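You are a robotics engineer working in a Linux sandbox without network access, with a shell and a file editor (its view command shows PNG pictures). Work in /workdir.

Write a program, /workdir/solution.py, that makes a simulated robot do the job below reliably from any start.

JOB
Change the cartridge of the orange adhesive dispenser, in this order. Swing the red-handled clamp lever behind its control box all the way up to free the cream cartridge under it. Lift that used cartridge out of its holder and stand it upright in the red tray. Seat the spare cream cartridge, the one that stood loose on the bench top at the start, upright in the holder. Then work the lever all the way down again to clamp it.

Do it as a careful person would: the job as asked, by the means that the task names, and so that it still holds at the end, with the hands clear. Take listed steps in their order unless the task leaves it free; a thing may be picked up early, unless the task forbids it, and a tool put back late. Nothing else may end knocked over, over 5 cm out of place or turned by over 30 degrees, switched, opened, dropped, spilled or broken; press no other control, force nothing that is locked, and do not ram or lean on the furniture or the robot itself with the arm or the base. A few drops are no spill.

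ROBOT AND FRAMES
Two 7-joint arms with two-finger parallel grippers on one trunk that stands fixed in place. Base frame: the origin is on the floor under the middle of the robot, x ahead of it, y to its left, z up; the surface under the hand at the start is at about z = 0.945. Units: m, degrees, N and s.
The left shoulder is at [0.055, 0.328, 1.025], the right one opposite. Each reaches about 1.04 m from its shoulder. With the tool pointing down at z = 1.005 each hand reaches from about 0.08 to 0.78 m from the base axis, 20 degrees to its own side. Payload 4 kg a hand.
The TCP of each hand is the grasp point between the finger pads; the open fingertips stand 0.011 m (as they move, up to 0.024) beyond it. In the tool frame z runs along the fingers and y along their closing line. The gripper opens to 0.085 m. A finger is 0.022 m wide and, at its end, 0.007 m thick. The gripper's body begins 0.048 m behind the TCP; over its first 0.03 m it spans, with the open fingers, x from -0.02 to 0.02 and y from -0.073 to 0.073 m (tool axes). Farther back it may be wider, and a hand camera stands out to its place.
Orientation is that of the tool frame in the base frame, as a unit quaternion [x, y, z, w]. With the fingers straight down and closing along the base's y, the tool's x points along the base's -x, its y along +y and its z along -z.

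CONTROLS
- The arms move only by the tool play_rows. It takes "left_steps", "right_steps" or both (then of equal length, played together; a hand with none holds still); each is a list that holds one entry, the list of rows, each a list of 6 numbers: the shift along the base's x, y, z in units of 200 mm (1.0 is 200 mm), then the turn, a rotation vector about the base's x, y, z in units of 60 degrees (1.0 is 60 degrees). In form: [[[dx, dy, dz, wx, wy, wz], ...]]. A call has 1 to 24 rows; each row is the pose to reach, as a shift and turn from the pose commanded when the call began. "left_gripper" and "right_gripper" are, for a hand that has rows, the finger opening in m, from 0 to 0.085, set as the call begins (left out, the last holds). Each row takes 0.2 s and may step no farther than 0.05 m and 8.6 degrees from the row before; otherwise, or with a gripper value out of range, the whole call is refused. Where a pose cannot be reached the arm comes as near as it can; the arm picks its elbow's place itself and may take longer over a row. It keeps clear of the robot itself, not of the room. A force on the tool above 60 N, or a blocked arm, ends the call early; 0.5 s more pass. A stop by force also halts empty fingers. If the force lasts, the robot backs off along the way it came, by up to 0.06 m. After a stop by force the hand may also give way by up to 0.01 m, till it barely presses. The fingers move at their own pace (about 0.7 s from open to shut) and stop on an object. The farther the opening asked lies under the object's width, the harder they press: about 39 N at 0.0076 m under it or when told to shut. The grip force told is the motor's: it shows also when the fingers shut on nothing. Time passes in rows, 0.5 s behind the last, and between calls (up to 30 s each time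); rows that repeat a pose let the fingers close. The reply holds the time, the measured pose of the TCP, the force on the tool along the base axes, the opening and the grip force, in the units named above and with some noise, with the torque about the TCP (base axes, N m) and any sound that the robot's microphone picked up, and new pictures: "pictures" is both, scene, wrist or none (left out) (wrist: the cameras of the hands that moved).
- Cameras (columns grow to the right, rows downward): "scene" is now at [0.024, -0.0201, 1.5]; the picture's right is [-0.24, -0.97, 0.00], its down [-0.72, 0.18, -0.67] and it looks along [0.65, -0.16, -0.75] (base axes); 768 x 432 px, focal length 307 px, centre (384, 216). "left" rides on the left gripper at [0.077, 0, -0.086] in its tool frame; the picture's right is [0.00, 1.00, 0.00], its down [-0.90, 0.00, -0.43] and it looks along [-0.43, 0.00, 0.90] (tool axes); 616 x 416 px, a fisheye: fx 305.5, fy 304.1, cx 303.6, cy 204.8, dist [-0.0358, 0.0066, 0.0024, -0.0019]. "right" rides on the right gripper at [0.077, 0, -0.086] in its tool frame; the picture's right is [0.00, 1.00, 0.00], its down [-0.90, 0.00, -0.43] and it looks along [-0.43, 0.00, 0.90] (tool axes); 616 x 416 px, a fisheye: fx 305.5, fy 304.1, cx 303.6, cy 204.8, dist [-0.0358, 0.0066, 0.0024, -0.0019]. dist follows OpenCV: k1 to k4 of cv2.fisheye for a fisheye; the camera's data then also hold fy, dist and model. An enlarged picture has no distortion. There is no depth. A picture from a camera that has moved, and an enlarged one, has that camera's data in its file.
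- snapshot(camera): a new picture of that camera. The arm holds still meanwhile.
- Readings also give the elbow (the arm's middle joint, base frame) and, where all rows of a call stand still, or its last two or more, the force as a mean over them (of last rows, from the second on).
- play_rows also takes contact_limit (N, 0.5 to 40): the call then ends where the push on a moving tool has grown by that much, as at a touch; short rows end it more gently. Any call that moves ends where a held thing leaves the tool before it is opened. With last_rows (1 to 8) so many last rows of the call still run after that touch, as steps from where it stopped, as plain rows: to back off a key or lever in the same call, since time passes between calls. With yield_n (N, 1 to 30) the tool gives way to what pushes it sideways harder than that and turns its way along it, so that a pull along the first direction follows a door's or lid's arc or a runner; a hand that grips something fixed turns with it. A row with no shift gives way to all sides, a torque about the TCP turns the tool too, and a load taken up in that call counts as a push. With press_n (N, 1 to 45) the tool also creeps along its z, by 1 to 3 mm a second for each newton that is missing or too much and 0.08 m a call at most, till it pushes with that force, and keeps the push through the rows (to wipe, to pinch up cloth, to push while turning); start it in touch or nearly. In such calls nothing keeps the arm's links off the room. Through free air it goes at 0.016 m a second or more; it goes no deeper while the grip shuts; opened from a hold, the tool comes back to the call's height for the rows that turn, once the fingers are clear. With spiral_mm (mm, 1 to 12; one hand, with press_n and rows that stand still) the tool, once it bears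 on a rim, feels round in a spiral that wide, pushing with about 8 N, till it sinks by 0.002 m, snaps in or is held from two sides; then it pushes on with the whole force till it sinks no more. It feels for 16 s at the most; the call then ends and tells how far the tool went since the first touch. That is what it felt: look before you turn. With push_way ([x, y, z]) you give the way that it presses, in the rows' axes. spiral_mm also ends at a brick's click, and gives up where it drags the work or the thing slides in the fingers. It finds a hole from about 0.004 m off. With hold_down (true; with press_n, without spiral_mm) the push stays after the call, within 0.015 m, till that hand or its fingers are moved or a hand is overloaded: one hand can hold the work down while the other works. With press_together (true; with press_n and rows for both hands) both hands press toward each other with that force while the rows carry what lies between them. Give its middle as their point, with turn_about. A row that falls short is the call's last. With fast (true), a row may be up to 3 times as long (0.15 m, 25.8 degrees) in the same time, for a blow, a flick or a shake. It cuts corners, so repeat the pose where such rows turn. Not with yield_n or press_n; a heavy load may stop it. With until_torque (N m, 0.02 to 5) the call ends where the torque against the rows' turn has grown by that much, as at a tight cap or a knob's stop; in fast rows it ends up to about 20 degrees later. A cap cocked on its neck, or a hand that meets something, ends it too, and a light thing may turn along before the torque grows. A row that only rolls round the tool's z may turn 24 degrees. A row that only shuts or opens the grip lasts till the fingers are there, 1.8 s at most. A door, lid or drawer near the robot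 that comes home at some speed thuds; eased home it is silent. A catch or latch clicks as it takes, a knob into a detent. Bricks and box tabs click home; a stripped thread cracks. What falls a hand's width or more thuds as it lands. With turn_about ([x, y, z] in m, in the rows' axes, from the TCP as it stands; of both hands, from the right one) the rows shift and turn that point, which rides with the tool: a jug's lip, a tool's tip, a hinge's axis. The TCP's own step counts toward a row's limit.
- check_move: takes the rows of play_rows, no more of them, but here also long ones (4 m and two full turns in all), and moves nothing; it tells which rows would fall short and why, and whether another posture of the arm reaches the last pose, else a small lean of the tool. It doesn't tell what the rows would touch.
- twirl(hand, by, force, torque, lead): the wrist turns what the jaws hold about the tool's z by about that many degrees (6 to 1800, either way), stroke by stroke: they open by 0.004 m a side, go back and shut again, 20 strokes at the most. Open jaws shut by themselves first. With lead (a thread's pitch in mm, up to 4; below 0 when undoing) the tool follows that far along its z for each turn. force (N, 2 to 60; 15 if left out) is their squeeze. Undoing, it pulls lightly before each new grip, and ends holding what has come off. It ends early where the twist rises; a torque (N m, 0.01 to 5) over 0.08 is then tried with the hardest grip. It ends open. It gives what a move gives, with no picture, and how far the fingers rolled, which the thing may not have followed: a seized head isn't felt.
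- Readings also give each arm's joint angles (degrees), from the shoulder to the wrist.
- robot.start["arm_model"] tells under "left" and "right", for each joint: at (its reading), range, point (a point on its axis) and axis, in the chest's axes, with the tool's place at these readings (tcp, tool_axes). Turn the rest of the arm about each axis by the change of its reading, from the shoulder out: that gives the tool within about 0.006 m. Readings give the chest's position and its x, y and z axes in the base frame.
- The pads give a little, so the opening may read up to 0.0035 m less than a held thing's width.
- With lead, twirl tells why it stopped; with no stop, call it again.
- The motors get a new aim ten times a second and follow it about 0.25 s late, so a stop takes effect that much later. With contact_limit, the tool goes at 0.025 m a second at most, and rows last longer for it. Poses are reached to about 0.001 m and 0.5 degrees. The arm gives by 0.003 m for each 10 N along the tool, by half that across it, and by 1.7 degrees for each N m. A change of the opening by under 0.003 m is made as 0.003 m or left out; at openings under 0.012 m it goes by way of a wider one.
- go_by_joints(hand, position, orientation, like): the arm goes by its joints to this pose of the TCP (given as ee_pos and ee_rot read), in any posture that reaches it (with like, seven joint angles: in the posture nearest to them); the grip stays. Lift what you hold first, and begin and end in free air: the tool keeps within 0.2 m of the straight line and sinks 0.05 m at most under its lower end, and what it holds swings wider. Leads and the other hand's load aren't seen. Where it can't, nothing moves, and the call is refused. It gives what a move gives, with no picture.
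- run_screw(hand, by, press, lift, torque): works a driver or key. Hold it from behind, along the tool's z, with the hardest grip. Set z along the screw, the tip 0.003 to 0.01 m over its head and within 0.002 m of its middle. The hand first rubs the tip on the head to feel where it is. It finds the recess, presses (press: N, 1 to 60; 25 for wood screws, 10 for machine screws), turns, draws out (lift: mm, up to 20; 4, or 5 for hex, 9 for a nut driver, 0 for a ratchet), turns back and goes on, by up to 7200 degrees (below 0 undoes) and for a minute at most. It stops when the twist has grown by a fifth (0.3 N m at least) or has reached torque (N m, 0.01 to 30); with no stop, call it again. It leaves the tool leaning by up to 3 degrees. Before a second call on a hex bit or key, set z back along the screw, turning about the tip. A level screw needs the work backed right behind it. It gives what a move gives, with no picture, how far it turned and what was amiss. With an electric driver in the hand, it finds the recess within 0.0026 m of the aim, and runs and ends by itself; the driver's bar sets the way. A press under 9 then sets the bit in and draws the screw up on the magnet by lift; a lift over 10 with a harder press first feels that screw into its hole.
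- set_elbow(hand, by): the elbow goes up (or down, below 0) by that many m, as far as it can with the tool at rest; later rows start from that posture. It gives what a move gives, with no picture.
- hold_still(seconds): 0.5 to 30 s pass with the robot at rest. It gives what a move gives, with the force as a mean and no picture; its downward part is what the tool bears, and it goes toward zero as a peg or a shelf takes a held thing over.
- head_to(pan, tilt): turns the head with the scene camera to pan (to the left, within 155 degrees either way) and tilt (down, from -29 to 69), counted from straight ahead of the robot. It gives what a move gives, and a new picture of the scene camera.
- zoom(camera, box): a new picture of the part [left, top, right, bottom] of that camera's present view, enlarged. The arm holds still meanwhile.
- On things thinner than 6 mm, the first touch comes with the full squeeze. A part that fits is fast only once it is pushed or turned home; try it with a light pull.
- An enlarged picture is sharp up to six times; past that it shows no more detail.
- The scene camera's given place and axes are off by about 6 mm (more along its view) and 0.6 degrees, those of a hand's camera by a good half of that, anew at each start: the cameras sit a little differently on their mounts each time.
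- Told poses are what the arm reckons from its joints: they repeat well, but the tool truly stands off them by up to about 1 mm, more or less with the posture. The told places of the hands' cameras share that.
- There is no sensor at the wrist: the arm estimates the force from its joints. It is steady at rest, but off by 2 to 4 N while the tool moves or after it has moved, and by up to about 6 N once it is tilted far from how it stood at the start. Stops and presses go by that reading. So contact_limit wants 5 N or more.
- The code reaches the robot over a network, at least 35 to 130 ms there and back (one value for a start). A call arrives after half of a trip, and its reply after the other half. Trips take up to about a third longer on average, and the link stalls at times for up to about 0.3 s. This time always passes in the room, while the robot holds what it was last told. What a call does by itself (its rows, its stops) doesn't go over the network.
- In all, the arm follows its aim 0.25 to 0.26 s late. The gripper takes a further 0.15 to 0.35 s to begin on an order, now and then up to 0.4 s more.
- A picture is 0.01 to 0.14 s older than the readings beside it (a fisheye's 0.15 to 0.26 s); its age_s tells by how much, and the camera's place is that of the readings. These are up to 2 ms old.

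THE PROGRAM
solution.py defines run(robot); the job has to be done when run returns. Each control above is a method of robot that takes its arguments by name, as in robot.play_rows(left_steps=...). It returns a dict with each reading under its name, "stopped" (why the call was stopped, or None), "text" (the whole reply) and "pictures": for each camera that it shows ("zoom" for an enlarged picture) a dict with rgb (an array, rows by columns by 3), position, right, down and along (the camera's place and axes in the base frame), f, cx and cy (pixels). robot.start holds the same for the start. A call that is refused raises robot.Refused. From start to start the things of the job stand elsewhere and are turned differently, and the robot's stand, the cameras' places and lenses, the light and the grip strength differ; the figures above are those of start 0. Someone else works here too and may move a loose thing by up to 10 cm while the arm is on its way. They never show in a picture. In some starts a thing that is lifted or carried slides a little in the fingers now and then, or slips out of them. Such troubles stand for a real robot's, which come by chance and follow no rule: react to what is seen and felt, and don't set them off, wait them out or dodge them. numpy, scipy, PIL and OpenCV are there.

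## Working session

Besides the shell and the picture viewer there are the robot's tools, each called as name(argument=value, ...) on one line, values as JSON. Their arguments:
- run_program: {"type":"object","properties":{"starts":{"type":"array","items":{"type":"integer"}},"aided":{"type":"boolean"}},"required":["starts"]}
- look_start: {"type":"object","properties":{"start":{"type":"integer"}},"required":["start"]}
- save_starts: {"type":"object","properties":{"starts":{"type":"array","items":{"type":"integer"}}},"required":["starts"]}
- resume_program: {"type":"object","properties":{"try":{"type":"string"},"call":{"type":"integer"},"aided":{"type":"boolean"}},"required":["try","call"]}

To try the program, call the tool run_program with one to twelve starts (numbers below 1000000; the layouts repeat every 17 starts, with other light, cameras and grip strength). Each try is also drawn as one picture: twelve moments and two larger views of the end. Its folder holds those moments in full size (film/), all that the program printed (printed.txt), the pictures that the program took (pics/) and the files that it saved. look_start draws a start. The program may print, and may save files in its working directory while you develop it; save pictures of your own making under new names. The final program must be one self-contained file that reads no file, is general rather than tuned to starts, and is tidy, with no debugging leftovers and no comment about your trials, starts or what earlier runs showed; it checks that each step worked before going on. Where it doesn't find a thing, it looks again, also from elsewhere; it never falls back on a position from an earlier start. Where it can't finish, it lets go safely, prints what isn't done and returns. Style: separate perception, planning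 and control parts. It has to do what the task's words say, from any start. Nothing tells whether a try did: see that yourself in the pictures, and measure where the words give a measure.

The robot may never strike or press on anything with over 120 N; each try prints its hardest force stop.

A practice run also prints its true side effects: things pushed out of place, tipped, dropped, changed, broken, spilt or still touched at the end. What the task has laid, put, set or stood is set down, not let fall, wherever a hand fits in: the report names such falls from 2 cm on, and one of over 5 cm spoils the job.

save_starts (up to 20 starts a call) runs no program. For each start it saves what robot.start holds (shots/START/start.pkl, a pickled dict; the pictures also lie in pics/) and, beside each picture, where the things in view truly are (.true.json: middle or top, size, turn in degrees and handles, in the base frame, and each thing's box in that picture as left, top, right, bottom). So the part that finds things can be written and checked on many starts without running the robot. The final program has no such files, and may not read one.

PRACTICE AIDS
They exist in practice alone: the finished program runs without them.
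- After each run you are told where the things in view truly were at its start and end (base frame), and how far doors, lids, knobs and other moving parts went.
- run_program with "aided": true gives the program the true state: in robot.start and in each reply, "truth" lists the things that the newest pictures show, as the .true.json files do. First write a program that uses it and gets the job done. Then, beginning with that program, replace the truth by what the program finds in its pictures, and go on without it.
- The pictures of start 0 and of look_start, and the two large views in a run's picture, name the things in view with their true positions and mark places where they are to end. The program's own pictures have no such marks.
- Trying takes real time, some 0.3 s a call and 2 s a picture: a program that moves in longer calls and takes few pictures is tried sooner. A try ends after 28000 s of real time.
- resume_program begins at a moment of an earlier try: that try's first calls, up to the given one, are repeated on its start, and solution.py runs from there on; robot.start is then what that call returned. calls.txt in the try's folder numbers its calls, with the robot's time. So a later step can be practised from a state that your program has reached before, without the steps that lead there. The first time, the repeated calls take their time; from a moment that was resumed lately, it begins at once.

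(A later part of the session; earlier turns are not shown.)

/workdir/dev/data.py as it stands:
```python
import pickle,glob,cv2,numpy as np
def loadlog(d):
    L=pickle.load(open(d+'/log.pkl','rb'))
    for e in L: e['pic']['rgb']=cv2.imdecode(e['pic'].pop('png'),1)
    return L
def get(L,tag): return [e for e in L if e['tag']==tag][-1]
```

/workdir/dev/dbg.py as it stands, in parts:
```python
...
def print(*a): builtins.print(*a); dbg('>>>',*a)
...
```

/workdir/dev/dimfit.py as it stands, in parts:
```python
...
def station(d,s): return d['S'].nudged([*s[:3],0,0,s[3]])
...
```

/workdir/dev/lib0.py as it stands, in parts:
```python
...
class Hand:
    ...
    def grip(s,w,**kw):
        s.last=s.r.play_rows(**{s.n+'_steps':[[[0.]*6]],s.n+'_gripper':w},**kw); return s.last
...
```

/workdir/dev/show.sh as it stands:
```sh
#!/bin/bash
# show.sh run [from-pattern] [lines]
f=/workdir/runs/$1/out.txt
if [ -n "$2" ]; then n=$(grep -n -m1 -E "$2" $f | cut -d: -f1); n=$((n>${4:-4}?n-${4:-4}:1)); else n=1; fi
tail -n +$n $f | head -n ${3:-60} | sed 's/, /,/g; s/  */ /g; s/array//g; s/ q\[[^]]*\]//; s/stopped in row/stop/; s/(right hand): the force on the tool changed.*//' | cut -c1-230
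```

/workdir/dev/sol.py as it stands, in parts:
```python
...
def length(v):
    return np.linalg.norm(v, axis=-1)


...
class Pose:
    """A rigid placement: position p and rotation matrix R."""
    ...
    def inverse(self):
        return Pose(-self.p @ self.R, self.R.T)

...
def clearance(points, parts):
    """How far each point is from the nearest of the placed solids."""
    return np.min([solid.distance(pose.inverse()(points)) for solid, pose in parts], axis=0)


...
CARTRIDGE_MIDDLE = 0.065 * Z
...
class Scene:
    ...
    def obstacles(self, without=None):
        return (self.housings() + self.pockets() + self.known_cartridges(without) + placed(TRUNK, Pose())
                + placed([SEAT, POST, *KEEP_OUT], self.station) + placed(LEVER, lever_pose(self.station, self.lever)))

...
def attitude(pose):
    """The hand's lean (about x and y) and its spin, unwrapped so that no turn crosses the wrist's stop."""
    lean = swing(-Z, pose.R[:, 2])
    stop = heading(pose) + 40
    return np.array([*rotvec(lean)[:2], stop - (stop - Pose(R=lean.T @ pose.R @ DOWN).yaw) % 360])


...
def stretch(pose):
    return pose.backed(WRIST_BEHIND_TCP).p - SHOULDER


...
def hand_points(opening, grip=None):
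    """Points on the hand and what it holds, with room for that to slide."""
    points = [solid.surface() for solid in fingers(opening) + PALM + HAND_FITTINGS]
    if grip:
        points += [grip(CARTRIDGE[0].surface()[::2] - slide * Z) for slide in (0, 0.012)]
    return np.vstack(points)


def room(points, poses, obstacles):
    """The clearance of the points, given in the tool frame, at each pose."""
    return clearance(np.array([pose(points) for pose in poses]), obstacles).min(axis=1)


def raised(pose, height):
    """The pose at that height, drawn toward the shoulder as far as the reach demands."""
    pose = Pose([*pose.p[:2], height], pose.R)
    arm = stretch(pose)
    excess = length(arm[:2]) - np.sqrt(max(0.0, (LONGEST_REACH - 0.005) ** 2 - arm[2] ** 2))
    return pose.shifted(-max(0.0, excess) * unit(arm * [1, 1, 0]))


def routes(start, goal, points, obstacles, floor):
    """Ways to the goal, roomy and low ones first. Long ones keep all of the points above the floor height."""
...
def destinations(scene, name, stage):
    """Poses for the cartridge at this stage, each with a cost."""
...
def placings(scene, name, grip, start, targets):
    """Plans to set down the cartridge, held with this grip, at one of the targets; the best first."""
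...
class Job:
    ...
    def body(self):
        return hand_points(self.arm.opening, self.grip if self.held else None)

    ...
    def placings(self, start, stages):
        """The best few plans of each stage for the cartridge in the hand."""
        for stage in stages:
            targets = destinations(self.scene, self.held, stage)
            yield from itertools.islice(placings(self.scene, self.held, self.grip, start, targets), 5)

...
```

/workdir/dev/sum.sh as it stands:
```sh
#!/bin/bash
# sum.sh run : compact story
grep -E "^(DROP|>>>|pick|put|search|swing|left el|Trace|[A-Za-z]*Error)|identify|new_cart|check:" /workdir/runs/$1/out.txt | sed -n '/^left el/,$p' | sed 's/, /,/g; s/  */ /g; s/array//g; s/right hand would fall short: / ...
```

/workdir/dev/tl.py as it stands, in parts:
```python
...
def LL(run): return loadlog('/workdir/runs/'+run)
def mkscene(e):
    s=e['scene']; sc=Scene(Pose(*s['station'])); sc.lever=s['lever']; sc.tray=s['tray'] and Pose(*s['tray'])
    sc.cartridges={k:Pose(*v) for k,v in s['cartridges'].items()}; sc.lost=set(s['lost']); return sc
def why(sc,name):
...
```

```bash
cd /workdir/dev; ./show.sh 012_start53 "^pick spare" 110 0
```

```text
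pick spare
 play t111.1 n2 {'right_gripper': 0.08} p[0.2949,0.1709,1.046] F[1.5,0.4,-1.0] w0.0804/0.0 
 play t115.4 n14 p[0.3909,-0.1344,1.0414] F[1.5,-0.6,-0.4] w0.0804/0.1 
 look 14 [ 0.391 -0.1344 1.0413] a[ -7. -19. -22.] | T 
 update_cartridge True 0.1s {'used': ([0.3188,0.179,0.9359],0,16),'spare': ([0.4148,-0.1477,0.9319],0,-22)}
 play t118.3 n1 p[0.3913,-0.1375,1.0416] F[1.7,0.0,-0.7] w0.0804/0.0 
 play t121.9 n15 {'contact_limit': 10} p[0.4151,-0.1487,0.9717] F[1.2,-0.4,-0.6] w0.0804/0.1 
 look 15 [ 0.4147 -0.1481 0.9717] a[ -8. -19. -22.] | T 
 play t125.4 n2 {'right_gripper': 0.0} p[0.4146,-0.148,0.9718] F[0.9,-0.3,-0.6] w0.0561/41.2 
 play t129.0 n9 {'contact_limit': 25} p[0.4149,-0.1477,1.0139] F[1.3,0.2,-4.8] w0.0561/41.5 
 play t129.8 n1 p[0.4149,-0.1482,1.0302] F[2.1,-0.3,-4.2] w0.0561/41.4 
 look 16 [ 0.4148 -0.1478 1.0306] a[ -8. -18. -22.] | held [0.039 0.0003 0.1052] tilt 0.5 | T 
put spare
 play t137.4 n19 p[0.6814,-0.0841,1.1709] F[1.2,-1.1,-1.1] w0.0/1.7 stop 15 (right hand): the held thing left the tool; the commanded pose is now the measured one 
>>> Setback: the cartridge slipped out of the fingers.
free_hand
let_go
 play t139.2 n2 {'right_gripper': 0.08} p[0.6813,-0.0841,1.1708] F[0.8,-0.9,-0.2] w0.0801/0.0 
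 play t140.0 n1 p[0.6813,-0.0841,1.1707] F[0.7,-0.8,-0.1] w0.0801/0.1 
go_home
 play t143.5 n14 p[0.3497,-0.2202,1.2353] F[1.0,-0.8,-1.3] w0.0801/0.2 
 go_b t144.3 n0 p[0.3502,-0.2198,1.2353] F[1.2,-0.6,-1.3] w0.0795/0.0 
search
 play t147.2 n10 p[0.227,0.0961,1.2376] F[1.3,-0.9,-0.8] w0.0795/0.1 
 look 17 [0.2273 0.0956 1.2378] a[ 5. -14. 20.] | T 
 update_cartridge True 0.1s {'used': ([0.3192,0.1786,0.936],0,16),'spare': ([0.6808,-0.0834,1.1312],0,0)}
 play t151.4 n11 p[0.5485,-0.1002,1.2698] F[0.5,0.2,-0.2] w0.0801/0.0 
 look 18 [ 0.5484 -0.1001 1.2698] a[ 2. -15. 7.] | T 
 new_cartridges [(([ 0.643,-0.041, 0.929]),25)] 0.9s 
 play t154.6 n2 p[0.5492,-0.1023,1.2317] F[1.7,-0.1,-0.8] w0.0801/0.0 
 look 19 [ 0.5494 -0.102 1.2317] a[ 2. -15. 7.] | T 
 play t157.1 n3 p[0.5506,-0.0069,1.2335] F[1.3,-1.8,0.0] w0.0801/0.0 
 look 20 [ 0.5504 -0.0064 1.2327] a[ 2. -15. 10.] | T 
 new_cartridges [(([ 0.616,-0.057, 0.931]),0)] 2.2s 
 identify None 0.0s {'used': ([0.3192,0.1786,0.936],0,16),'spare': ([0.6161,-0.0566,0.9308],0,-176)}
 play t163.8 n11 p[0.2288,0.145,1.1702] F[1.1,-1.4,-1.6] w0.0801/0.1 
 look 21 [0.2288 0.145 1.1702] a[ 5. -14. 21.] | T 
 update_tray True 0.0s [0.319 0.179 0.86 ]
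pick spare
 play t165.9 n2 {'right_gripper': 0.08} p[0.2288,0.145,1.1702] F[0.9,-1.4,-1.7] w0.0795/0.1 
 play t171.5 n19 p[0.6102,-0.057,1.0447] F[0.8,0.0,-1.1] w0.0801/0.0 
 look 22 [ 0.61 -0.057 1.0448] a[ 0. -5. 4.] | T 
 new_cartridges [] 0.1s 
 update_cartridge False 0.1s {'used': ([0.3192,0.1786,0.936],0,16),'spare': ([0.6161,-0.0566,0.9308],0,-176)}
 play t177.6 n20 p[0.5537,-0.1188,1.1608] F[1.0,0.7,-1.3] w0.0801/0.0 
 play t178.4 n1 p[0.5535,-0.1184,1.1612] F[1.4,0.4,-1.2] w0.0795/0.1 
 look 23 [ 0.5534 -0.1181 1.1612] a[ 2. -15. -83.] | T 
 update_cartridge True 0.1s {'used': ([0.3192,0.1786,0.936],0,16),'spare': ([0.6132,-0.0573,0.931],0,-175)}
 play t184.4 n15 p[0.606,-0.0575,1.0447] F[1.1,-1.2,0.1] w0.0801/0.0 
 play t188.2 n15 {'contact_limit': 10} p[0.6132,-0.0576,0.9706] F[0.8,-0.8,-0.2] w0.0801/0.0 
 look 24 [ 0.6132 -0.0576 0.9707] a[ 0. -5. 5.] | T 
 play t190.5 n2 {'right_gripper': 0.08} p[0.6132,-0.0576,0.9707] F[0.9,-0.7,-0.4] w0.0801/0.0 
 play t191.6 n3 p[0.6064,-0.0582,1.0454] F[1.1,0.3,-1.9] w0.0795/0.0 
>>> Setback: the fingers did not get round the spare cartridge.
free_hand
go_home
 play t195.6 n15 p[0.3502,-0.2201,1.2356] F[2.1,-0.6,-1.7] w0.0801/0.1 
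 go_b t196.6 n0 p[0.3507,-0.2197,1.2355] F[2.0,-0.5,-1.8] w0.0801/0.0 
pick spare
 play t197.5 n2 {'right_gripper': 0.08} p[0.3507,-0.2197,1.2355] F[1.9,-0.7,-1.9] w0.0801/0.0 
 check: right hand would fall short: row 4,5 (row 4: joint 6 at its end (1 is at the shoulder); short by 0.026 m and 2.0 degrees; another posture of the arm reaches the last pose)
 check: right hand would fall short: row 4,5 (row 4: joint 6 at its end (1 is at the shoulder); short by 0.035 m and 3.0 degrees; another posture of the arm reaches the last pose)
 check: right hand would fall short: row 4,5 (row 4: joint 6 at its end (1 is at the shoulder); short by 0.043 m and 5.0 degrees; another posture of the arm reaches the last pose)
 play t205.7 n20 p[0.4644,-0.1417,1.2354] F[0.4,-1.8,-1.0] w0.0801/0.1 
 play t209.7 n17 p[0.6065,-0.0574,1.0449] F[0.9,-1.0,1.1] w0.0801/0.1 
 look 25 [ 0.6067 -0.0578 1.0446] a[ 0. -5. -175.] | T 
 update_cartridge True 0.1s {'used': ([0.3192,0.1786,0.936],0,16),'spare': ([0.6128,-0.0578,0.9318],0,-175)}
 play t212.9 n1 p[0.606,-0.0585,1.0466] F[0.3,-0.8,0.5] w0.0801/0.1 
 play t216.7 n16 {'contact_limit': 10} p[0.6132,-0.0575,0.9713] F[-0.3,-1.2,-0.4] w0.0795/0.0 
 look 26 [ 0.6133 -0.0573 0.9712] a[ 0. -5. -175.] | T 
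 play t220.5 n2 {'right_gripper': 0.0} p[0.6133,-0.0574,0.9714] F[-0.8,-1.0,-0.3] w0.0561/41.3 
 play t224.1 n9 {'contact_limit': 25} p[0.6127,-0.0585,1.0123] F[1.1,-1.0,-4.7] w0.0561/41.4 
 play t225.0 n1 p[0.6126,-0.0579,1.0308] F[1.1,-1.3,-4.4] w0.0561/41.7 
 look 27 [ 0.6127 -0.0572 1.0319] a[ 0. -5. -174.] | held [-0.0098 0.0004 0.1116] tilt 0.2 | T 
put spare
>>> Setback: the hand finds no clear way.
free_hand
 play t259.7 n20 {'contact_limit': 8} p[0.6131,-0.0572,0.9711] F[0.8,-0.8,-1.9] w0.0561/41.0 stop 15 
let_go
 play t261.3 n2 {'right_gripper': 0.08} p[0.6131,-0.0572,0.9711] F[0.8,-0.6,0.5] w0.0804/0.0 
 play t262.5 n3 p[0.6064,-0.0583,1.0453] F[1.3,-0.4,-1.7] w0.0804/0.1 
go_home
 play t267.3 n20 p[0.4453,-0.1544,1.2355] F[0.7,0.4,-0.5] w0.0804/0.0 
 play t271.1 n16 p[0.35,-0.22,1.235] F[0.9,0.2,-0.5] w0.0804/0.1 
 go_b t272.0 n0 p[0.3503,-0.2202,1.235] F[0.6,0.2,-0.6] w0.0804/0.2 
search
 play t274.8 n10 p[0.2271,0.0957,1.2386] F[0.8,-0.1,-0.3] w0.0804/0.2 
 look 28 [0.2277 0.096 1.2385] a[ 5. -14. 20.] | T 
 update_cartridge True 0.1s {'used': ([0.3192,0.1783,0.936],0,16),'spare': ([0.6129,-0.0576,0.9316],0,-174)}
 play t278.9 n9 p[0.4813,-0.0779,1.2694] F[0.4,-1.4,-0.7] w0.0804/0.1 
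 look 29 [ 0.4811 -0.0779 1.2695] a[ 2. -15. 8.] | T 
 new_cartridges [(([ 0.644,-0.048, 0.927]),34)] 1.3s 
 play t282.7 n3 p[0.5519,-0.1085,1.2309] F[0.7,0.5,-1.7] w0.0804/0.0 
 look 30 [ 0.5517 -0.1086 1.2308] a[ 2. -15. 7.] | T 
 play t285.2 n3 p[0.5517,-0.0132,1.2305] F[0.8,-2.1,-1.2] w0.0804/0.0 
 look 31 [ 0.5516 -0.013 1.2304] a[ 3. -15. 9.] | T 
 new_cartridges [(([ 0.615,-0.056, 0.932]),0)] 3.0s 
 identify None 0.0s {'used': ([0.3192,0.1783,0.936],0,16),'spare': ([0.6152,-0.0563,0.9316],0,-175)}
 play t292.5 n11 p[0.2292,0.1451,1.17] F[1.8,-0.9,-1.0] w0.0804/0.0 
 look 32 [0.2294 0.1448 1.1702] a[ 5. -14. 21.] | T 
 update_tray True 0.0s [0.319 0.179 0.86 ]
pick spare
 play t294.8 n2 {'right_gripper': 0.08} p[0.2294,0.1448,1.1701] F[2.0,-0.9,-0.8] w0.0804/0.0 
 play t300.6 n19 p[0.6084,-0.0572,1.0461] F[1.2,-0.5,0.2] w0.0804/0.1 
 look 33 [ 0.6083 -0.0574 1.0465] a[ 0. -5. 5.] | T 
 new_cartridges [] 0.1s 
 update_cartridge False 0.1s {'used': ([0.3192,0.1783,0.936],0,16),'spare': ([0.6152,-0.0563,0.9316],0,-175)}
 play t305.7 n15 p[0.5521,-0.1181,1.1612] F[0.8,0.9,-1.4] w0.0804/0.1 
 look 34 [ 0.5523 -0.118 1.1613] a[ 2. -15. -83.] | T 
 update_cartridge True 0.1s {'used': ([0.3192,0.1783,0.936],0,16),'spare': ([0.6132,-0.057,0.9314],0,-174)}
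```

View /workdir/runs/012_start53/film.png

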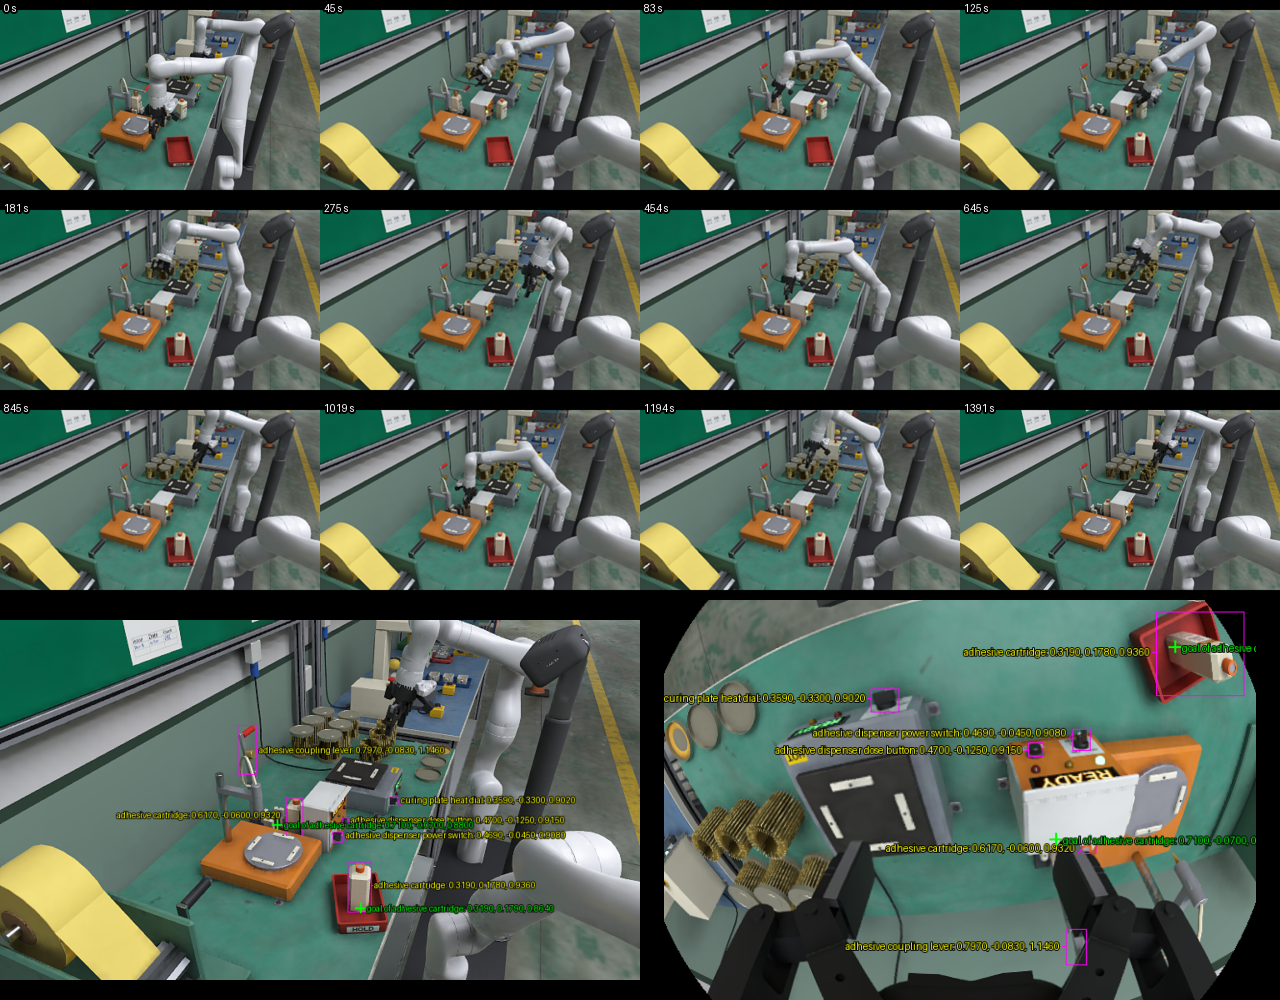

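```bash
cd /workdir/dev; cat kin.py; cat > t1.py <<'E'
from tl import *
L=LL('012_start53'); e=L[28]; e=L[27]; sc=mkscene(e)
start=Pose(e['p'],e['R']); grip=Pose(*L[28]['grip']) if L[28]['grip'] else Pose(*e['grip'])
print(grip.p, attitude(start))
obs=sc.obstacles('spare'); body=hand_points(e['w'],grip)
print('room at start',room(body,[start],obs))
for st in STAGES:
    t=time.time(); P=list(itertools.islice(placings(sc,'spare',grip,start,destinations(sc,'spare',st)),5)); print(st,len(P),time.time()-t)
    for p in P[:3]:
        t=time.time(); w=next(routes(start,p.ready,body,obs,sc.bench+.16),None); print('  ',p.ready.p,attitude(p.ready),room(body,[p.ready],obs),w and [x.p for x in w],time.time()-t)
for dz in (0,.02,.04,.06,.08,.1,.12,.15):
    p=raised(start,start.p[2]+dz); d=np.array([clearance(p(body),[o]) for o in obs]); i,j=np.unravel_index(d.argmin(),d.shape)
    print(dz,p.p,length(stretch(p)),d.min(),sc.station.inverse()(obs[i][1](obs[i][0].middle)).round(2),body[j].round(2))
E
python t1.py; nproc
```

```text
import numpy as np, pickle
from scipy.spatial.transform import Rotation as Rot
from scipy.optimize import least_squares
class Arm:
    def __init__(s,start,hand):
        m=start['arm_model'][hand]
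        s.at=np.array(m['at']); s.rng=np.array(m['range']); s.pt=np.array(m['point']); s.ax=np.array(m['axis']); s.ax/=np.linalg.norm(s.ax,axis=1)[:,None]
        s.tcp=np.array(m['tcp']); s.R0=Rot.from_matrix(np.array(m['tool_axes']).T).as_matrix(); s.c=np.array(start['chest position'])
    def fk(s,q):
        R=np.eye(3); t=np.zeros(3); pts=[]
        for i in range(7):
            pts.append(R@s.pt[i]+t+s.c)
            Ri=Rot.from_rotvec(s.ax[i]*np.radians(q[i]-s.at[i])).as_matrix()
            t=R@(s.pt[i]-Ri@s.pt[i])+t; R=R@Ri
        return R@s.tcp+t+s.c,R@s.R0,np.array(pts)
    def ik(s,p,R,q0,w=None):
        q0=np.array(q0,float)
        def f(q):
            pp,RR,_=s.fk(q)
            return np.r_[(pp-p)*1000,Rot.from_matrix(RR@R.T).as_rotvec()*300,(q-q0)*0.002,q[2]*0.05]
        r=least_squares(f,np.clip(q0,s.rng[:,0]+1,s.rng[:,1]-1),bounds=(s.rng[:,0],s.rng[:,1]))
        return r.x,np.abs(r.fun[:6]).max()
def tool(yaw=0,lean=0,roll=0):
    return (Rot.from_euler('z',yaw,degrees=True)*Rot.from_euler('y',-lean,degrees=True)*Rot.from_euler('z',roll,degrees=True)).as_matrix()@np.diag([-1,1,-1.])
if __name__=='__main__':
    np.set_printoptions(precision=3,suppress=True,linewidth=150)
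    st=pickle.load(open('../shots/0/start.pkl','rb'))
    A=Arm(st,'right')
    q0=[20,20,0,90,0,70,150]
    for n,p,R in [('start',[.373,-.335,1.13],tool()),('survey',[.42,-.08,1.28],tool()),('survey',[.42,-.08,1.28],tool(-20)),('hold',[.66,-.17,.99],tool(0,20)),('hold',[.71,-.02,.99],tool(0,20)),('hold',[.71,-.02,1.15],tool(0,20)),
        ('lev',[.6,-.21,1.055],tool(0,50,-90)),('lev',[.65,-.066,1.055],tool(0,50,-90)),('lev',[.81,-.066,1.19],tool(0,15,-90)),('lev',[.81,-.066,1.26],tool(0,15,-90)),('lev',[.81,-.066,1.19],tool(0,35,-90)),
        ('spare',[.215,-.108,.97],tool(0,20)),('spare',[.215,-.108,.97],tool(-60,20)),('spare',[.215,-.108,.97],tool(30,20)),('spare',[.238,-.213,.97],tool(0,20)),('spare',[.238,-.213,1.15],tool(0,20)),('spare',[.238,-.213,.97],tool(-60,20)),('spare',[.43,-.115,.97],tool(0,20)),
        ('tray',[.33,.32,.975],tool(30,20)),('tray',[.25,.29,.975],tool(30,20)),('tray',[.25,.1,1.15],tool(0,20))]:
        q,e=A.ik(np.array(p),R,q0); print(n,p,q.round(0),round(e,2),A.fk(q)[2][3],A.fk(q)[2][5])
[-0.0098  0.0004  0.1116] [   0.3513   -4.9174 -174.4928]
room at start [0.0015]
0 0 0.004815578460693359
1 5 0.3188157081604004
   [ 0.39   -0.1397  1.031 ] [  2.6635   4.0179 -30.3246] [0.0279] None 7.6932313442230225
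   [ 0.39   -0.1897  1.031 ] [  2.6635   4.0179 -30.3246] [0.0279] None 7.451518535614014
   [ 0.3901 -0.0897  1.031 ] [  2.6635   4.0179 -30.3246] [0.0279] None 7.485968589782715
2 0 4.65893030166626
0 [ 0.6127 -0.0572  1.0319] 0.6738727384702774 0.0015170162043736113 [-0.18 -0.01  0.07] [-0.03 -0.02  0.  ]
0.02 [ 0.6127 -0.0572  1.0519] 0.6834724536521759 0.001545592065107737 [-0.18 -0.01  0.07] [-0.03 -0.02  0.02]
0.04 [ 0.6127 -0.0572  1.0719] 0.6935162017928785 0.0015809358928581263 [-0.18 -0.01  0.07] [-0.03 -0.02  0.04]
0.06 [ 0.6127 -0.0572  1.0919] 0.7039849781047287 0.0016170317169433845 [-0.18 -0.01  0.07] [-0.03 -0.02  0.06]
0.08 [ 0.6127 -0.0572  1.1119] 0.7148601098431848 0.0016523755446936628 [-0.18 -0.01  0.07] [-0.04 -0.02  0.08]
0.1 [ 0.6082 -0.0595  1.1319] 0.7219999999999999 -0.002795890851844507 [-0.18 -0.01  0.07] [-0.04 -0.02  0.1 ]
0.12 [ 0.5952 -0.0661  1.1519] 0.7219999999999999 -0.003220302550661275 [-0.18 -0.01  0.07] [-0.03  0.01  0.12]
0.15 [ 0.5738 -0.0769  1.1819] 0.722 0.026776445327445858 [-0.18 -0.01  0.07] [-0.02  0.02  0.12]
2
```

```bash
cd /workdir/dev; cat > t2.py <<'E'
from tl import *
for run,name in (('011_start34','used'),('011_start46','spare')):
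    L=LL(run); e=L[-1]; sc=mkscene(e); print(run,len(L),sc.lost,sc.tray.p,sc.tray.yaw,{k:(v(CARTRIDGE_MIDDLE),round(v.tilt)) for k,v in sc.cartridges.items()})
    why(sc,name)
E
python t2.py
```

```text
011_start34 16 set() [0.2642 0.0948 0.8626] -76.39381963621311 {'used': (array([ 0.3183, -0.0288,  0.8881]), 91), 'spare': (array([ 0.3632, -0.1633,  0.9265]), 0)}
cartridge rel [-0.3425  0.0905  0.0085] axis [-0.96 -0.29 -0.01]
35 0 0 [  17.  -53. -163.] 0 0 0.214 58 -0.004 [-0.37  0.12  0.  ] [-0.01 -0.04  0.01]
35 -15 0 [  26.  -51. -171.] 0 0 0.167 57 -0.002 [-0.37  0.12  0.  ] [-0.01 -0.04  0.01]
35 15 0 [   7.  -57. -155.] 0 1 0.259 62 -0.047 [-0.66  0.12  0.22] [ 0.02 -0.04 -0.3 ]
50 0 0 [  12.  -39. -163.] 0 0 0.248 46 -0.004 [-0.37  0.12  0.  ] [-0.01 -0.04  0.01]
50 -15 0 [  24.  -36. -168.] 0 0 0.193 35 -0.002 [-0.37  0.12  0.  ] [-0.01 -0.04  0.01]
50 15 0 [   0.  -43. -158.] 1 1 0.3 58 -0.075 [-0.66  0.12  0.22] [ 0.   -0.05 -0.3 ]
65 0 0 [   8.  -25. -163.] 1 1 0.3 41 -0.004 [-0.37  0.12  0.  ] [-0.01 -0.04  0.01]
65 -15 0 [  21.  -21. -166.] 0 0 0.249 20 -0.003 [-0.37  0.12  0.  ] [ 0.01 -0.04  0.01]
65 15 0 [  -6.  -29. -160.] 1 1 0.352 57 -0.028 [-0.66  0.12  0.22] [-0.04 -0.01 -0.31]
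80 0 0 [   3.  -10. -163.] 1 1 0.372 49 -0.002 [-0.37  0.12  0.  ] [-0.01 -0.04  0.01]
80 -15 0 [  18.   -6. -164.] 1 1 0.328 38 -0.002 [-0.37  0.12  0.  ] [ 0.01 -0.04  0.01]
80 15 0 [ -11.  -15. -162.] 1 1 0.418 64 -0.004 [-0.37  0.12  0.  ] [ 0.01 -0.04  0.01]
95 0 0 [  -1.    4. -163.] 1 1 0.438 65 -0.003 [-0.37  0.12  0.  ] [ 0.01 -0.04  0.01]
95 -15 0 [  13.    9. -162.] 1 1 0.401 58 -0.006 [-0.24 -0.01  0.15] [ 0.08  0.04 -0.14]
95 15 0 [ -15.   -0. -164.] 1 1 0.478 77 -0.004 [-0.37  0.12  0.  ] [ 0.   -0.04  0.01]
110 0 0 [  -5.   18. -163.] 1 1 0.518 85 -0.004 [-0.37  0.12  0.  ] [ 0.01 -0.04  0.  ]
110 -15 0 [   8.   23. -160.] 1 1 0.489 79 -0.02 [-0.18 -0.01  0.07] [ 0.07  0.04 -0.11]
110 15 0 [ -19.   15. -166.] 1 1 0.552 95 -0.004 [-0.37  0.12  0.  ] [ 0.   -0.04  0.  ]
125 0 0 [ -10.   33. -163.] 1 1 0.609 109 -0.021 [-0.01  0.19  0.25] [ 0.04 -0.01 -0.31]
125 -15 0 [   3.   37. -158.] 1 1 0.587 103 -0.037 [-0.18 -0.01  0.07] [ 0.01  0.07 -0.06]
125 15 0 [ -22.   29. -168.] 1 0 0.634 119 -0.013 [-0.06  0.19  0.01] [ 0.1  -0.02 -0.08]
145 0 0 [ -16.   52. -163.] 0 0 0.676 148 -0.03 [-0.06  0.19  0.01] [ 0.1  -0.02 -0.1 ]
145 -15 0 [  -6.   55. -155.] 0 0 0.663 135 -0.03 [-0.06  0.19  0.01] [ 0.1  -0.01 -0.08]
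145 15 0 [ -25.   49. -171.] 0 0 0.692 150 -0.03 [-0.06  0.19  0.01] [ 0.1   0.01 -0.08]
011_start46 51 set() [0.2537 0.2892 0.8652] 2.6163675752650204 {'used': (array([0.2539, 0.2901, 0.9299]), 0), 'spare': (array([0.2547, 0.2843, 0.9367]), 0)}
cartridge rel [-0.4052  0.354   0.0563] axis [-0. -0.  1.]
20 0 0 [ -19.    6. -108.] 0 0 0.791 132 0.009 [-0.41  0.36  0.05] [ 0.01 -0.04 -0.01]
20 -15 0 [ -17.   11. -123.] 0 0 0.788 132 0.004 [-0.41  0.36  0.05] [ 0.01 -0.04  0.01]
20 15 0 [-20.   1. -93.] 0 0 0.788 132 0.007 [-0.41  0.36  0.05] [ 0.   -0.04  0.01]
20 90 0 [ -6. -19. -18.] 1 0 0.698 111 0.002 [-0.61  0.4  -0.03] [ 0.1  -0.02 -0.08]
20 75 0 [-11. -17. -33.] 1 0 0.723 122 0.004 [-0.41  0.36  0.05] [0.   0.04 0.01]
20 105 0 [ -1. -20.  -3.] 1 1 0.672 95 0.002 [-0.61  0.4  -0.03] [ 0.1   0.02 -0.08]
20 180 0 [19. -6. 72.] 1 1 0.593 61 0.009 [-0.41  0.36  0.05] [-0.01  0.04  0.01]
20 165 0 [ 17. -11.  57.] 1 1 0.597 63 0.004 [-0.41  0.36  0.05] [-0.01  0.04  0.01]
20 195 0 [20. -1. 87.] 1 1 0.597 63 0.007 [-0.41  0.36  0.05] [0.01 0.04 0.01]
20 270 0 [   6.   19. -198.] 1 0 0.7 113 0.006 [-0.41  0.36  0.05] [ 0.01 -0.04  0.01]
20 255 0 [  11.   17. -213.] 1 1 0.674 96 0.003 [-0.41  0.36  0.05] [ 0.01 -0.04  0.01]
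20 285 0 [   1.   20. -183.] 1 0 0.724 122 0.002 [-0.41  0.36  0.05] [-0.01 -0.04  0.01]
5 0 0 [  -5.    2. -108.] 1 0 0.722 122 0.009 [-0.41  0.36  0.05] [ 0.01 -0.04 -0.01]
5 -15 0 [  -4.    3. -123.] 1 0 0.722 122 0.005 [-0.41  0.36  0.05] [ 0.01 -0.04  0.  ]
5 15 0 [ -5.   0. -93.] 1 0 0.722 122 0.007 [-0.41  0.36  0.05] [-0.01 -0.04  0.01]
5 90 0 [ -2.  -5. -18.] 1 0 0.698 110 0.007 [-0.41  0.36  0.05] [-0.01  0.04  0.01]
5 75 0 [ -3.  -4. -33.] 1 0 0.704 119 0.003 [-0.41  0.36  0.05] [-0.01  0.04  0.01]
5 105 0 [-0. -5. -3.] 1 1 0.691 105 0.003 [-0.41  0.36  0.05] [0.01 0.04 0.  ]
5 180 0 [ 5. -2. 72.] 1 1 0.673 94 0.009 [-0.41  0.36  0.05] [-0.01  0.04  0.01]
5 165 0 [ 4. -3. 57.] 1 1 0.673 94 0.005 [-0.41  0.36  0.05] [-0.01  0.04  0.01]
5 195 0 [ 5. -0. 87.] 1 1 0.673 94 0.007 [-0.41  0.36  0.05] [0.01 0.04 0.01]
5 270 0 [   2.    5. -198.] 1 0 0.698 111 0.007 [-0.41  0.36  0.05] [ 0.01 -0.04 -0.01]
5 255 0 [   3.    4. -213.] 1 1 0.692 105 0.003 [-0.41  0.36  0.05] [ 0.01 -0.04  0.01]
5 285 0 [   0.    5. -183.] 1 0 0.705 119 0.003 [-0.41  0.36  0.05] [-0.01 -0.04  0.01]
35 0 0 [ -33.   11. -108.] 0 0 0.853 143 0.009 [-0.41  0.36  0.05] [ 0.01 -0.04 -0.01]
35 -15 0 [ -29.   19. -123.] 0 0 0.849 142 0.004 [-0.41  0.36  0.05] [ 0.01 -0.04 -0.01]
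35 15 0 [-35.   2. -93.] 0 0 0.848 142 0.007 [-0.41  0.36  0.05] [ 0.   -0.04  0.01]
35 90 0 [-11. -33. -18.] 1 0 0.702 118 -0.028 [-0.61  0.4  -0.03] [ 0.1  -0.02 -0.1 ]
35 75 0 [-19. -29. -33.] 0 0 0.744 125 -0.023 [-0.61  0.4  -0.03] [ 0.08 -0.04 -0.12]
35 105 0 [ -2. -35.  -3.] 1 1 0.658 92 -0.028 [-0.61  0.4  -0.03] [ 0.1   0.02 -0.1 ]
35 180 0 [ 33. -11.  72.] 1 1 0.511 32 0.009 [-0.41  0.36  0.05] [-0.01  0.04  0.01]
35 165 0 [ 29. -19.  57.] 1 1 0.518 37 0.004 [-0.41  0.36  0.05] [-0.01  0.04  0.01]
35 195 0 [35. -2. 87.] 1 1 0.519 37 0.007 [-0.41  0.36  0.05] [0.01 0.04 0.01]
35 270 0 [  11.   33. -198.] 1 0 0.705 119 0.006 [-0.41  0.36  0.05] [ 0.01 -0.04  0.01]
35 255 0 [  19.   29. -213.] 1 1 0.66 93 0.003 [-0.41  0.36  0.05] [ 0.01 -0.04  0.01]
35 285 0 [   2.   35. -183.] 0 0 0.746 125 0.002 [-0.41  0.36  0.05] [-0.01 -0.04  0.01]
50 0 0 [ -48.   15. -108.] 0 0 0.903 153 -0.01 [-0.06  0.77  0.15] [ 0.02  0.04 -0.26]
50 -15 0 [ -42.   27. -123.] 0 0 0.897 151 -0.031 [-0.06  0.77  0.15] [ 0.05  0.   -0.26]
50 15 0 [-50.   2. -93.] 0 0 0.897 151 0.007 [-0.41  0.36  0.05] [-0.01 -0.04  0.01]
50 90 0 [-15. -48. -18.] 1 0 0.706 119 -0.056 [-0.61  0.4  -0.03] [ 0.08 -0.02 -0.11]
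50 75 0 [-27. -42. -33.] 0 0 0.761 128 -0.033 [-0.61  0.4  -0.03] [ 0.07 -0.04 -0.11]
50 105 0 [ -2. -50.  -3.] 1 1 0.646 92 -0.053 [-0.61  0.4  -0.03] [ 0.08  0.03 -0.14]
50 180 0 [ 48. -15.  72.] 1 1 0.431 1 0.009 [-0.41  0.36  0.05] [-0.01  0.04  0.01]
50 165 0 [ 42. -27.  57.] 1 1 0.443 21 -0.017 [-0.66  0.07  0.22] [ 0.03  0.03 -0.31]
50 195 0 [50. -2. 87.] 1 1 0.444 22 0.007 [-0.41  0.36  0.05] [0.01 0.04 0.01]
50 270 0 [  15.   48. -198.] 1 0 0.709 120 0.006 [-0.41  0.36  0.05] [ 0.01 -0.04 -0.01]
50 255 0 [  27.   42. -213.] 1 1 0.649 93 0.003 [-0.41  0.36  0.05] [ 0.01 -0.04  0.01]
50 285 0 [   2.   50. -183.] 0 0 0.765 128 0.003 [-0.41  0.36  0.05] [-0.01 -0.04  0.01]
65 0 0 [ -62.   20. -108.] 0 0 0.937 162 -0.045 [-0.06  0.77  0.15] [ 0.01  0.04 -0.31]
65 -15 0 [ -55.   35. -123.] 0 0 0.931 160 -0.086 [-0.06  0.77  0.15] [ 0.04  0.01 -0.31]
65 15 0 [-65.   3. -93.] 0 0 0.93 160 0.006 [-0.41  0.36  0.05] [-0.01 -0.04  0.01]
65 90 0 [-20. -62. -18.] 1 0 0.71 120 -0.055 [-0.61  0.4  -0.03] [ 0.07 -0.02 -0.11]
65 75 0 [-35. -55. -33.] 0 0 0.775 129 -0.033 [-0.61  0.4  -0.03] [ 0.07 -0.04 -0.15]
65 105 0 [ -3. -65.  -3.] 1 1 0.638 96 -0.054 [-0.61  0.4  -0.03] [ 0.03  0.03 -0.12]
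65 180 0 [ 62. -20.  72.] 1 1 0.366 37 0.009 [-0.41  0.36  0.05] [-0.01  0.04  0.01]
65 165 0 [ 55. -35.  57.] 1 1 0.382 41 -0.054 [-0.66  0.07  0.22] [ 0.01  0.04 -0.31]
65 195 0 [65. -3. 87.] 1 1 0.384 41 0.007 [-0.41  0.36  0.05] [0.   0.04 0.  ]
65 270 0 [  20.   62. -198.] 1 0 0.714 120 -0.011 [-0.01  0.19  0.25] [ 0.    0.05 -0.31]
65 255 0 [  35.   55. -213.] 1 1 0.642 97 -0.014 [-0.01  0.19  0.25] [ 0.03 -0.03 -0.31]
65 285 0 [   3.   65. -183.] 0 0 0.778 130 0.003 [-0.41  0.36  0.05] [-0.01 -0.04  0.01]
```

```bash
cd /workdir/dev; ./sum.sh 011_start46 190 | grep -v "check:" | uniq | tail -n +12 | head -50; cat ../runs/011_start46/printed.txt | uniq -c | tail -8
```

```text
 new_cartridges [] 0.0s 
put used
DROP used [0.337 0.064 1.187]
>>> Setback: the cartridge slipped out of the fingers.
search
>>> Setback: the spare cartridge is not where it was.
search
 new_cartridges [(([0.341,0.061,0.888]),88)] 0.6s 
 new_cartridges [(([ 0.252,-0.114, 0.934]),0),(([0.342,0.062,0.89 ]),90)] 2.1s 
 new_cartridges [(([0.341,0.061,0.888]),88)] 0.8s 
 new_cartridges [(([0.343,0.062,0.889]),90)] 1.5s 
 identify None 0.0s {'used': ([0.3425,0.0621,0.8888],90,123),'spare': ([0.2515,-0.1142,0.934],0,13)}
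pick used
put used
pick used
put used
pick spare
put spare
DROP spare [ 0.252 -0.115 1.187]
>>> Setback: the cartridge slipped out of the fingers.
search
 new_cartridges [(([ 0.331,-0.057, 0.889]),87)] 1.4s 
 new_cartridges [(([0.255,0.284,0.944]),0),(([ 0.331,-0.058, 0.89 ]),90)] 2.2s 
 identify None 0.0s {'used': ([0.2539,0.2901,0.9374],0,73),'spare': ([0.2547,0.2843,0.9442],0,-108)}
pick spare
>>> Setback: the hand finds no clear way.
pick spare
>>> Setback: the hand finds no clear way.
pick spare
>>> Setback: the hand finds no clear way.
pick spare
>>> Setback: the hand finds no clear way.
pick spare
>>> Setback: the hand finds no clear way.
pick spare
>>> Setback: the hand finds no clear way.
pick spare
>>> Setback: the hand finds no clear way.
pick spare
>>> Setback: the hand finds no clear way.
pick spare
>>> Setback: the hand finds no clear way.
pick spare
>>> Setback: the hand finds no clear way.
pick spare
>>> Setback: the hand finds no clear way.
pick spare
>>> Setback: the hand finds no clear way.
pick spare
>>> Setback: the hand finds no clear way.
      2 Setback: the cartridge slipped out of the fingers.
      1 Setback: the spare cartridge is not where it was.
      1 Setback: the cartridge slipped out of the fingers.
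     19 Setback: the hand finds no clear way.
      1 Stopped: there were too many setbacks.
      1 Not done: seat the spare cartridge; clamp it.
```

```bash
which gcc g++ cc clang; python -c "import mujoco" ; python -c "import numba"; python -c "import pybullet"; python --version; cd /workdir/dev; python - <<'E'
import pickle,numpy as np
np.set_printoptions(precision=3,suppress=True,linewidth=150)
st=pickle.load(open('../shots/0/start.pkl','rb')); m=st['arm_model']['right']
for k in m: print(k,np.array(m[k]).tolist())
E
ls ../shots; cd ../runs; for r in 012_start*; do echo $r; grep -E "new_cartridges|update_cartridge" $r/out.txt | head -4 | cut -c1-150; done 2>/dev/null | head -30; grep -n -B6 -A3 refused 012_start51/out.txt | cut -c1-200
```

```text
Python 3.13.15
at [-108.33, -18.67, -79.29, 89.85, -18.61, 93.55, -151.71]
range [[-175.0, 175.0], [-126.0, 126.0], [-175.0, 175.0], [2.0, 145.0], [-175.0, 175.0], [-117.0, 117.0], [-175.0, 175.0]]
point [[0.06, -0.33, -0.1284], [0.0549, -0.3283, 0.0], [0.07, -0.2624, 0.1993], [0.0942, -0.1932, 0.3966], [0.2801, -0.287, 0.4075], [0.3732, -0.3372, 0.4141], [0.3736, -0.3365, 0.2466]]
axis [[0.0, 0.0, 1.0], [0.9492, -0.3145, 0.0], [-0.1007, -0.3038, -0.9474], [0.4692, 0.8252, -0.3145], [-0.8776, 0.4754, -0.0619], [0.4761, 0.8794, 0.0042], [-0.002, -0.0037, 1.0]]
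slides [False, False, False, False, False, False, False]
tcp [0.3739, -0.3359, 0.1046]
tool_axes [[-1.0, 0.0024, -0.002], [0.0024, 1.0, 0.0037], [0.002, 0.0037, -1.0]]
0
1
10
11
12
13
14
15
16
2
3
4
5
6
7
8
9
012_start51
   new_cartridges [(array([ 0.364, -0.164,  0.931]), 0)] 0.2s 
   update_cartridge True 0.1s {'used': ([0.66, -0.1195, 0.9512], 0, 0), 'spare': ([0.364, -0.1644, 0.9311], 0, -46)}
   update_cartridge True 0.1s {'used': ([0.2643, 0.0943, 0.9352], 0, 23), 'spare': ([0.364, -0.1644, 0.9311], 0, -46)}
   update_cartridge True 0.1s {'used': ([0.2643, 0.0943, 0.9352], 0, 23), 'spare': ([0.3628, -0.1625, 0.9311], 0, -46)}
012_start52
   new_cartridges [(array([ 0.219, -0.112,  0.934]), 0)] 0.2s 
   update_cartridge True 0.1s {'used': ([0.6596, -0.0701, 0.9514], 0, 0), 'spare': ([0.219, -0.1124, 0.934], 0, 39)}
   update_cartridge True 0.1s {'used': ([0.3758, 0.2802, 0.9355], 0, 20), 'spare': ([0.219, -0.1124, 0.934], 0, 39)}
   update_cartridge True 0.1s {'used': ([0.3758, 0.2802, 0.9355], 0, 20), 'spare': ([0.2148, -0.1088, 0.9318], 0, 39)}
012_start53
   new_cartridges [(array([ 0.415, -0.144,  0.932]), 0)] 0.2s 
   update_cartridge True 0.1s {'used': ([0.7104, -0.0696, 0.9519], 0, 0), 'spare': ([0.4151, -0.1436, 0.9316], 0, -22)}
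   update_cartridge True 0.1s {'used': ([0.3188, 0.179, 0.9359], 0, 16), 'spare': ([0.4151, -0.1436, 0.9316], 0, -22)}
   update_cartridge True 0.1s {'used': ([0.3188, 0.179, 0.9359], 0, 16), 'spare': ([0.4148, -0.1477, 0.9319], 0, -22)}
012_start54
   new_cartridges [(array([ 0.345, -0.168,  0.929]), 0)] 0.2s 
   update_cartridge True 0.1s {'used': ([0.6598, -0.0701, 0.9518], 0, 0), 'spare': ([0.3447, -0.1684, 0.9293], 0, -7)}
   update_cartridge True 0.1s {'used': ([0.2627, 0.068, 0.9359], 0, 16), 'spare': ([0.3447, -0.1684, 0.9293], 0, -7)}
   update_cartridge True 0.1s {'used': ([0.2627, 0.068, 0.9359], 0, 16), 'spare': ([0.3429, -0.1671, 0.9313], 0, -7)}
012_start55
   new_cartridges [(array([ 0.233, -0.214,  0.929]), 0)] 0.2s 
   update_cartridge True 0.1s {'used': ([0.6599, -0.1699, 0.9515], 0, 0), 'spare': ([0.2329, -0.2143, 0.9291], 0, -44)}
   update_cartridge True 0.1s {'used': ([0.3381, 0.2327, 0.9355], 0, 19), 'spare': ([0.2329, -0.2143, 0.9291], 0, -44)}
   update_cartridge True 0.1s {'used': ([0.3381, 0.2327, 0.9355], 0, 19), 'spare': ([0.2378, -0.2136, 0.9311], 0, -43)}
012_start63
   new_cartridges [(array([ 0.253, -0.112,  0.93 ]), 0)] 0.2s 
   update_cartridge True 0.1s {'used': ([0.6594, -0.0694, 0.9515], 0, 0), 'spare': ([0.2532, -0.1116, 0.9304], 0, 14)}
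   update_cartridge True 0.1s {'used': ([0.2527, 0.2923, 0.9357], 0, 33), 'spare': ([0.2532, -0.1116, 0.9304], 0, 14)}
   update_cartridge True 0.1s {'used': ([0.2527, 0.2923, 0.9357], 0, 33), 'spare': ([0.2522, -0.1139, 0.9323], 0, 14)}
1-   play t1.4 n0  p[0.3738, -0.3351, 1.1292] F[0.2, -0.2, -0.3] w0.085/0.1 q[-109, -21, -77, 90, -21, 95, -149]  
2:>>> Setback: the robot refused (it found no way there; nothing moved).
3-   play t2.1 n0  p[0.3738, -0.3352, 1.1292] F[0.3, -0.3, -0.4] w0.085/0.1 q[-109, -21, -77, 90, -21, 95, -149]  
4-   go_b t15.0 n0  p[0.3737, -0.3351, 1.1292] F[0.9, -1.3, 0.9] w0.085/0.0 q[-109, -21, -77, 90, -21, 95, -149]  
5-   play t16.4 n4  p[0.3739, -0.3354, 1.2353] F[0.2, -1.0, 0.5] w0.085/0.1 q[-118, -18, -82, 68, -20, 113, -152]  which: no gcc in (/usr/local/sbin:/usr/local/bin:/usr/sbin:/usr/bin:/sbin:/bin)
which: no g++ in (/usr/local/sbin:/usr/local/bin:/usr/sbin:/usr/bin:/sbin:/bin)
which: no cc in (/usr/local/sbin:/usr/local/bin:/usr/sbin:/usr/bin:/sbin:/bin)
which: no clang in (/usr/local/sbin:/usr/local/bin:/usr/sbin:/usr/bin:/sbin:/bin)
Traceback (most recent call last):
  File "<string>", line 1, in <module>
    import numba
ModuleNotFoundError: No module named 'numba'
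Traceback (most recent call last):
  File "<string>", line 1, in <module>
    import pybullet
ModuleNotFoundError: No module named 'pybullet'
```

```bash
cd /tmp; python -c "import mujoco; print(mujoco.__version__)"; cd /workdir/dev; cat data.py | head -30; python - <<'E'
import json,glob
for s in range(17):
    t=json.load(open(glob.glob(f'/workdir/shots/{s}/pics/*scene.true.json')[0]))
    t=t if isinstance(t,list) else t.get('things',t)
    if s==0: print([x for x in t if 'cartridge' in x['name']][0])
    print(s,[(x['name'][-9:],x.get('centre') or x.get('top'),x.get('turn')) for x in t if x['name'] in('adhesive cartridge','hold tray','adhesive holder')])
E
```

```text
3.10.0
import pickle,glob,cv2,numpy as np
def loadlog(d):
    L=pickle.load(open(d+'/log.pkl','rb'))
    for e in L: e['pic']['rgb']=cv2.imdecode(e['pic'].pop('png'),1)
    return L
def get(L,tag): return [e for e in L if e['tag']==tag][-1]
{'name': 'adhesive cartridge', 'centre': [0.66, -0.12, 0.953], 'size': [0.056, 0.056, 0.145], 'yaw': -90.0, 'tilt': 0, 'foot_top_z': [0.88, 1.025], 'box': [350, 152, 374, 187]}
0 [('cartridge', [0.66, -0.12, 0.953], None), ('hold tray', [0.264, 0.093, 0.864], None), ('cartridge', [0.363, -0.163, 0.932], None), ('ve holder', [0.66, -0.12, 0.88], None)]
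1 [('cartridge', [0.66, -0.07, 0.953], None), ('hold tray', [0.376, 0.28, 0.864], None), ('cartridge', [0.215, -0.108, 0.932], None), ('ve holder', [0.66, -0.07, 0.88], None)]
2 [('cartridge', [0.71, -0.07, 0.953], None), ('hold tray', [0.319, 0.179, 0.864], None), ('cartridge', [0.414, -0.148, 0.932], None), ('ve holder', [0.71, -0.07, 0.88], None)]
3 [('cartridge', [0.66, -0.07, 0.953], None), ('hold tray', [0.262, 0.067, 0.864], None), ('cartridge', [0.343, -0.167, 0.932], None), ('ve holder', [0.66, -0.07, 0.88], None)]
4 [('cartridge', [0.66, -0.17, 0.953], None), ('hold tray', [0.338, 0.233, 0.864], None), ('cartridge', [0.238, -0.213, 0.932], None), ('ve holder', [0.66, -0.17, 0.88], None)]
5 [('cartridge', [0.71, -0.02, 0.953], None), ('hold tray', [0.34, 0.23, 0.864], None), ('cartridge', [0.335, -0.052, 0.932], None)]
6 [('cartridge', [0.66, -0.07, 0.953], None), ('hold tray', [0.33, 0.213, 0.864], None), ('cartridge', [0.284, -0.099, 0.932], None), ('ve holder', [0.66, -0.07, 0.88], None)]
7 [('cartridge', [0.66, -0.02, 0.953], None), ('hold tray', [0.25, 0.098, 0.864], None), ('cartridge', [0.374, -0.096, 0.932], None), ('ve holder', [0.66, -0.02, 0.88], None)]
8 [('cartridge', [0.66, -0.07, 0.953], None), ('hold tray', [0.364, 0.308, 0.864], None), ('cartridge', [0.22, -0.107, 0.932], None), ('ve holder', [0.66, -0.07, 0.88], None)]
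9 [('cartridge', [0.71, -0.02, 0.953], None), ('hold tray', [0.366, 0.206, 0.864], None), ('cartridge', [0.322, -0.067, 0.932], None)]
10 [('cartridge', [0.66, -0.02, 0.953], None), ('hold tray', [0.287, 0.298, 0.864], None), ('cartridge', [0.215, -0.05, 0.932], None), ('ve holder', [0.66, -0.02, 0.88], None)]
11 [('cartridge', [0.66, -0.07, 0.953], None), ('hold tray', [0.276, 0.176, 0.864], None), ('cartridge', [0.263, -0.114, 0.932], None), ('ve holder', [0.66, -0.07, 0.88], None)]
12 [('cartridge', [0.66, -0.07, 0.953], None), ('hold tray', [0.254, 0.292, 0.864], None), ('cartridge', [0.252, -0.114, 0.932], None), ('ve holder', [0.66, -0.07, 0.88], None)]
13 [('cartridge', [0.71, -0.02, 0.953], None), ('hold tray', [0.377, 0.184, 0.864], None), ('cartridge', [0.277, -0.074, 0.932], None), ('ve holder', [0.71, -0.02, 0.88], None)]
14 [('cartridge', [0.71, -0.07, 0.953], None), ('hold tray', [0.297, 0.006, 0.864], None), ('cartridge', [0.383, -0.164, 0.932], None), ('ve holder', [0.71, -0.07, 0.88], None)]
15 [('cartridge', [0.71, -0.02, 0.953], None), ('hold tray', [0.372, 0.111, 0.864], None), ('cartridge', [0.433, -0.115, 0.932], None), ('ve holder', [0.71, -0.02, 0.88], None)]
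16 [('cartridge', [0.66, -0.02, 0.953], None), ('hold tray', [0.334, 0.322, 0.864], None), ('cartridge', [0.326, -0.078, 0.932], None), ('ve holder', [0.66, -0.02, 0.88], None)]
```

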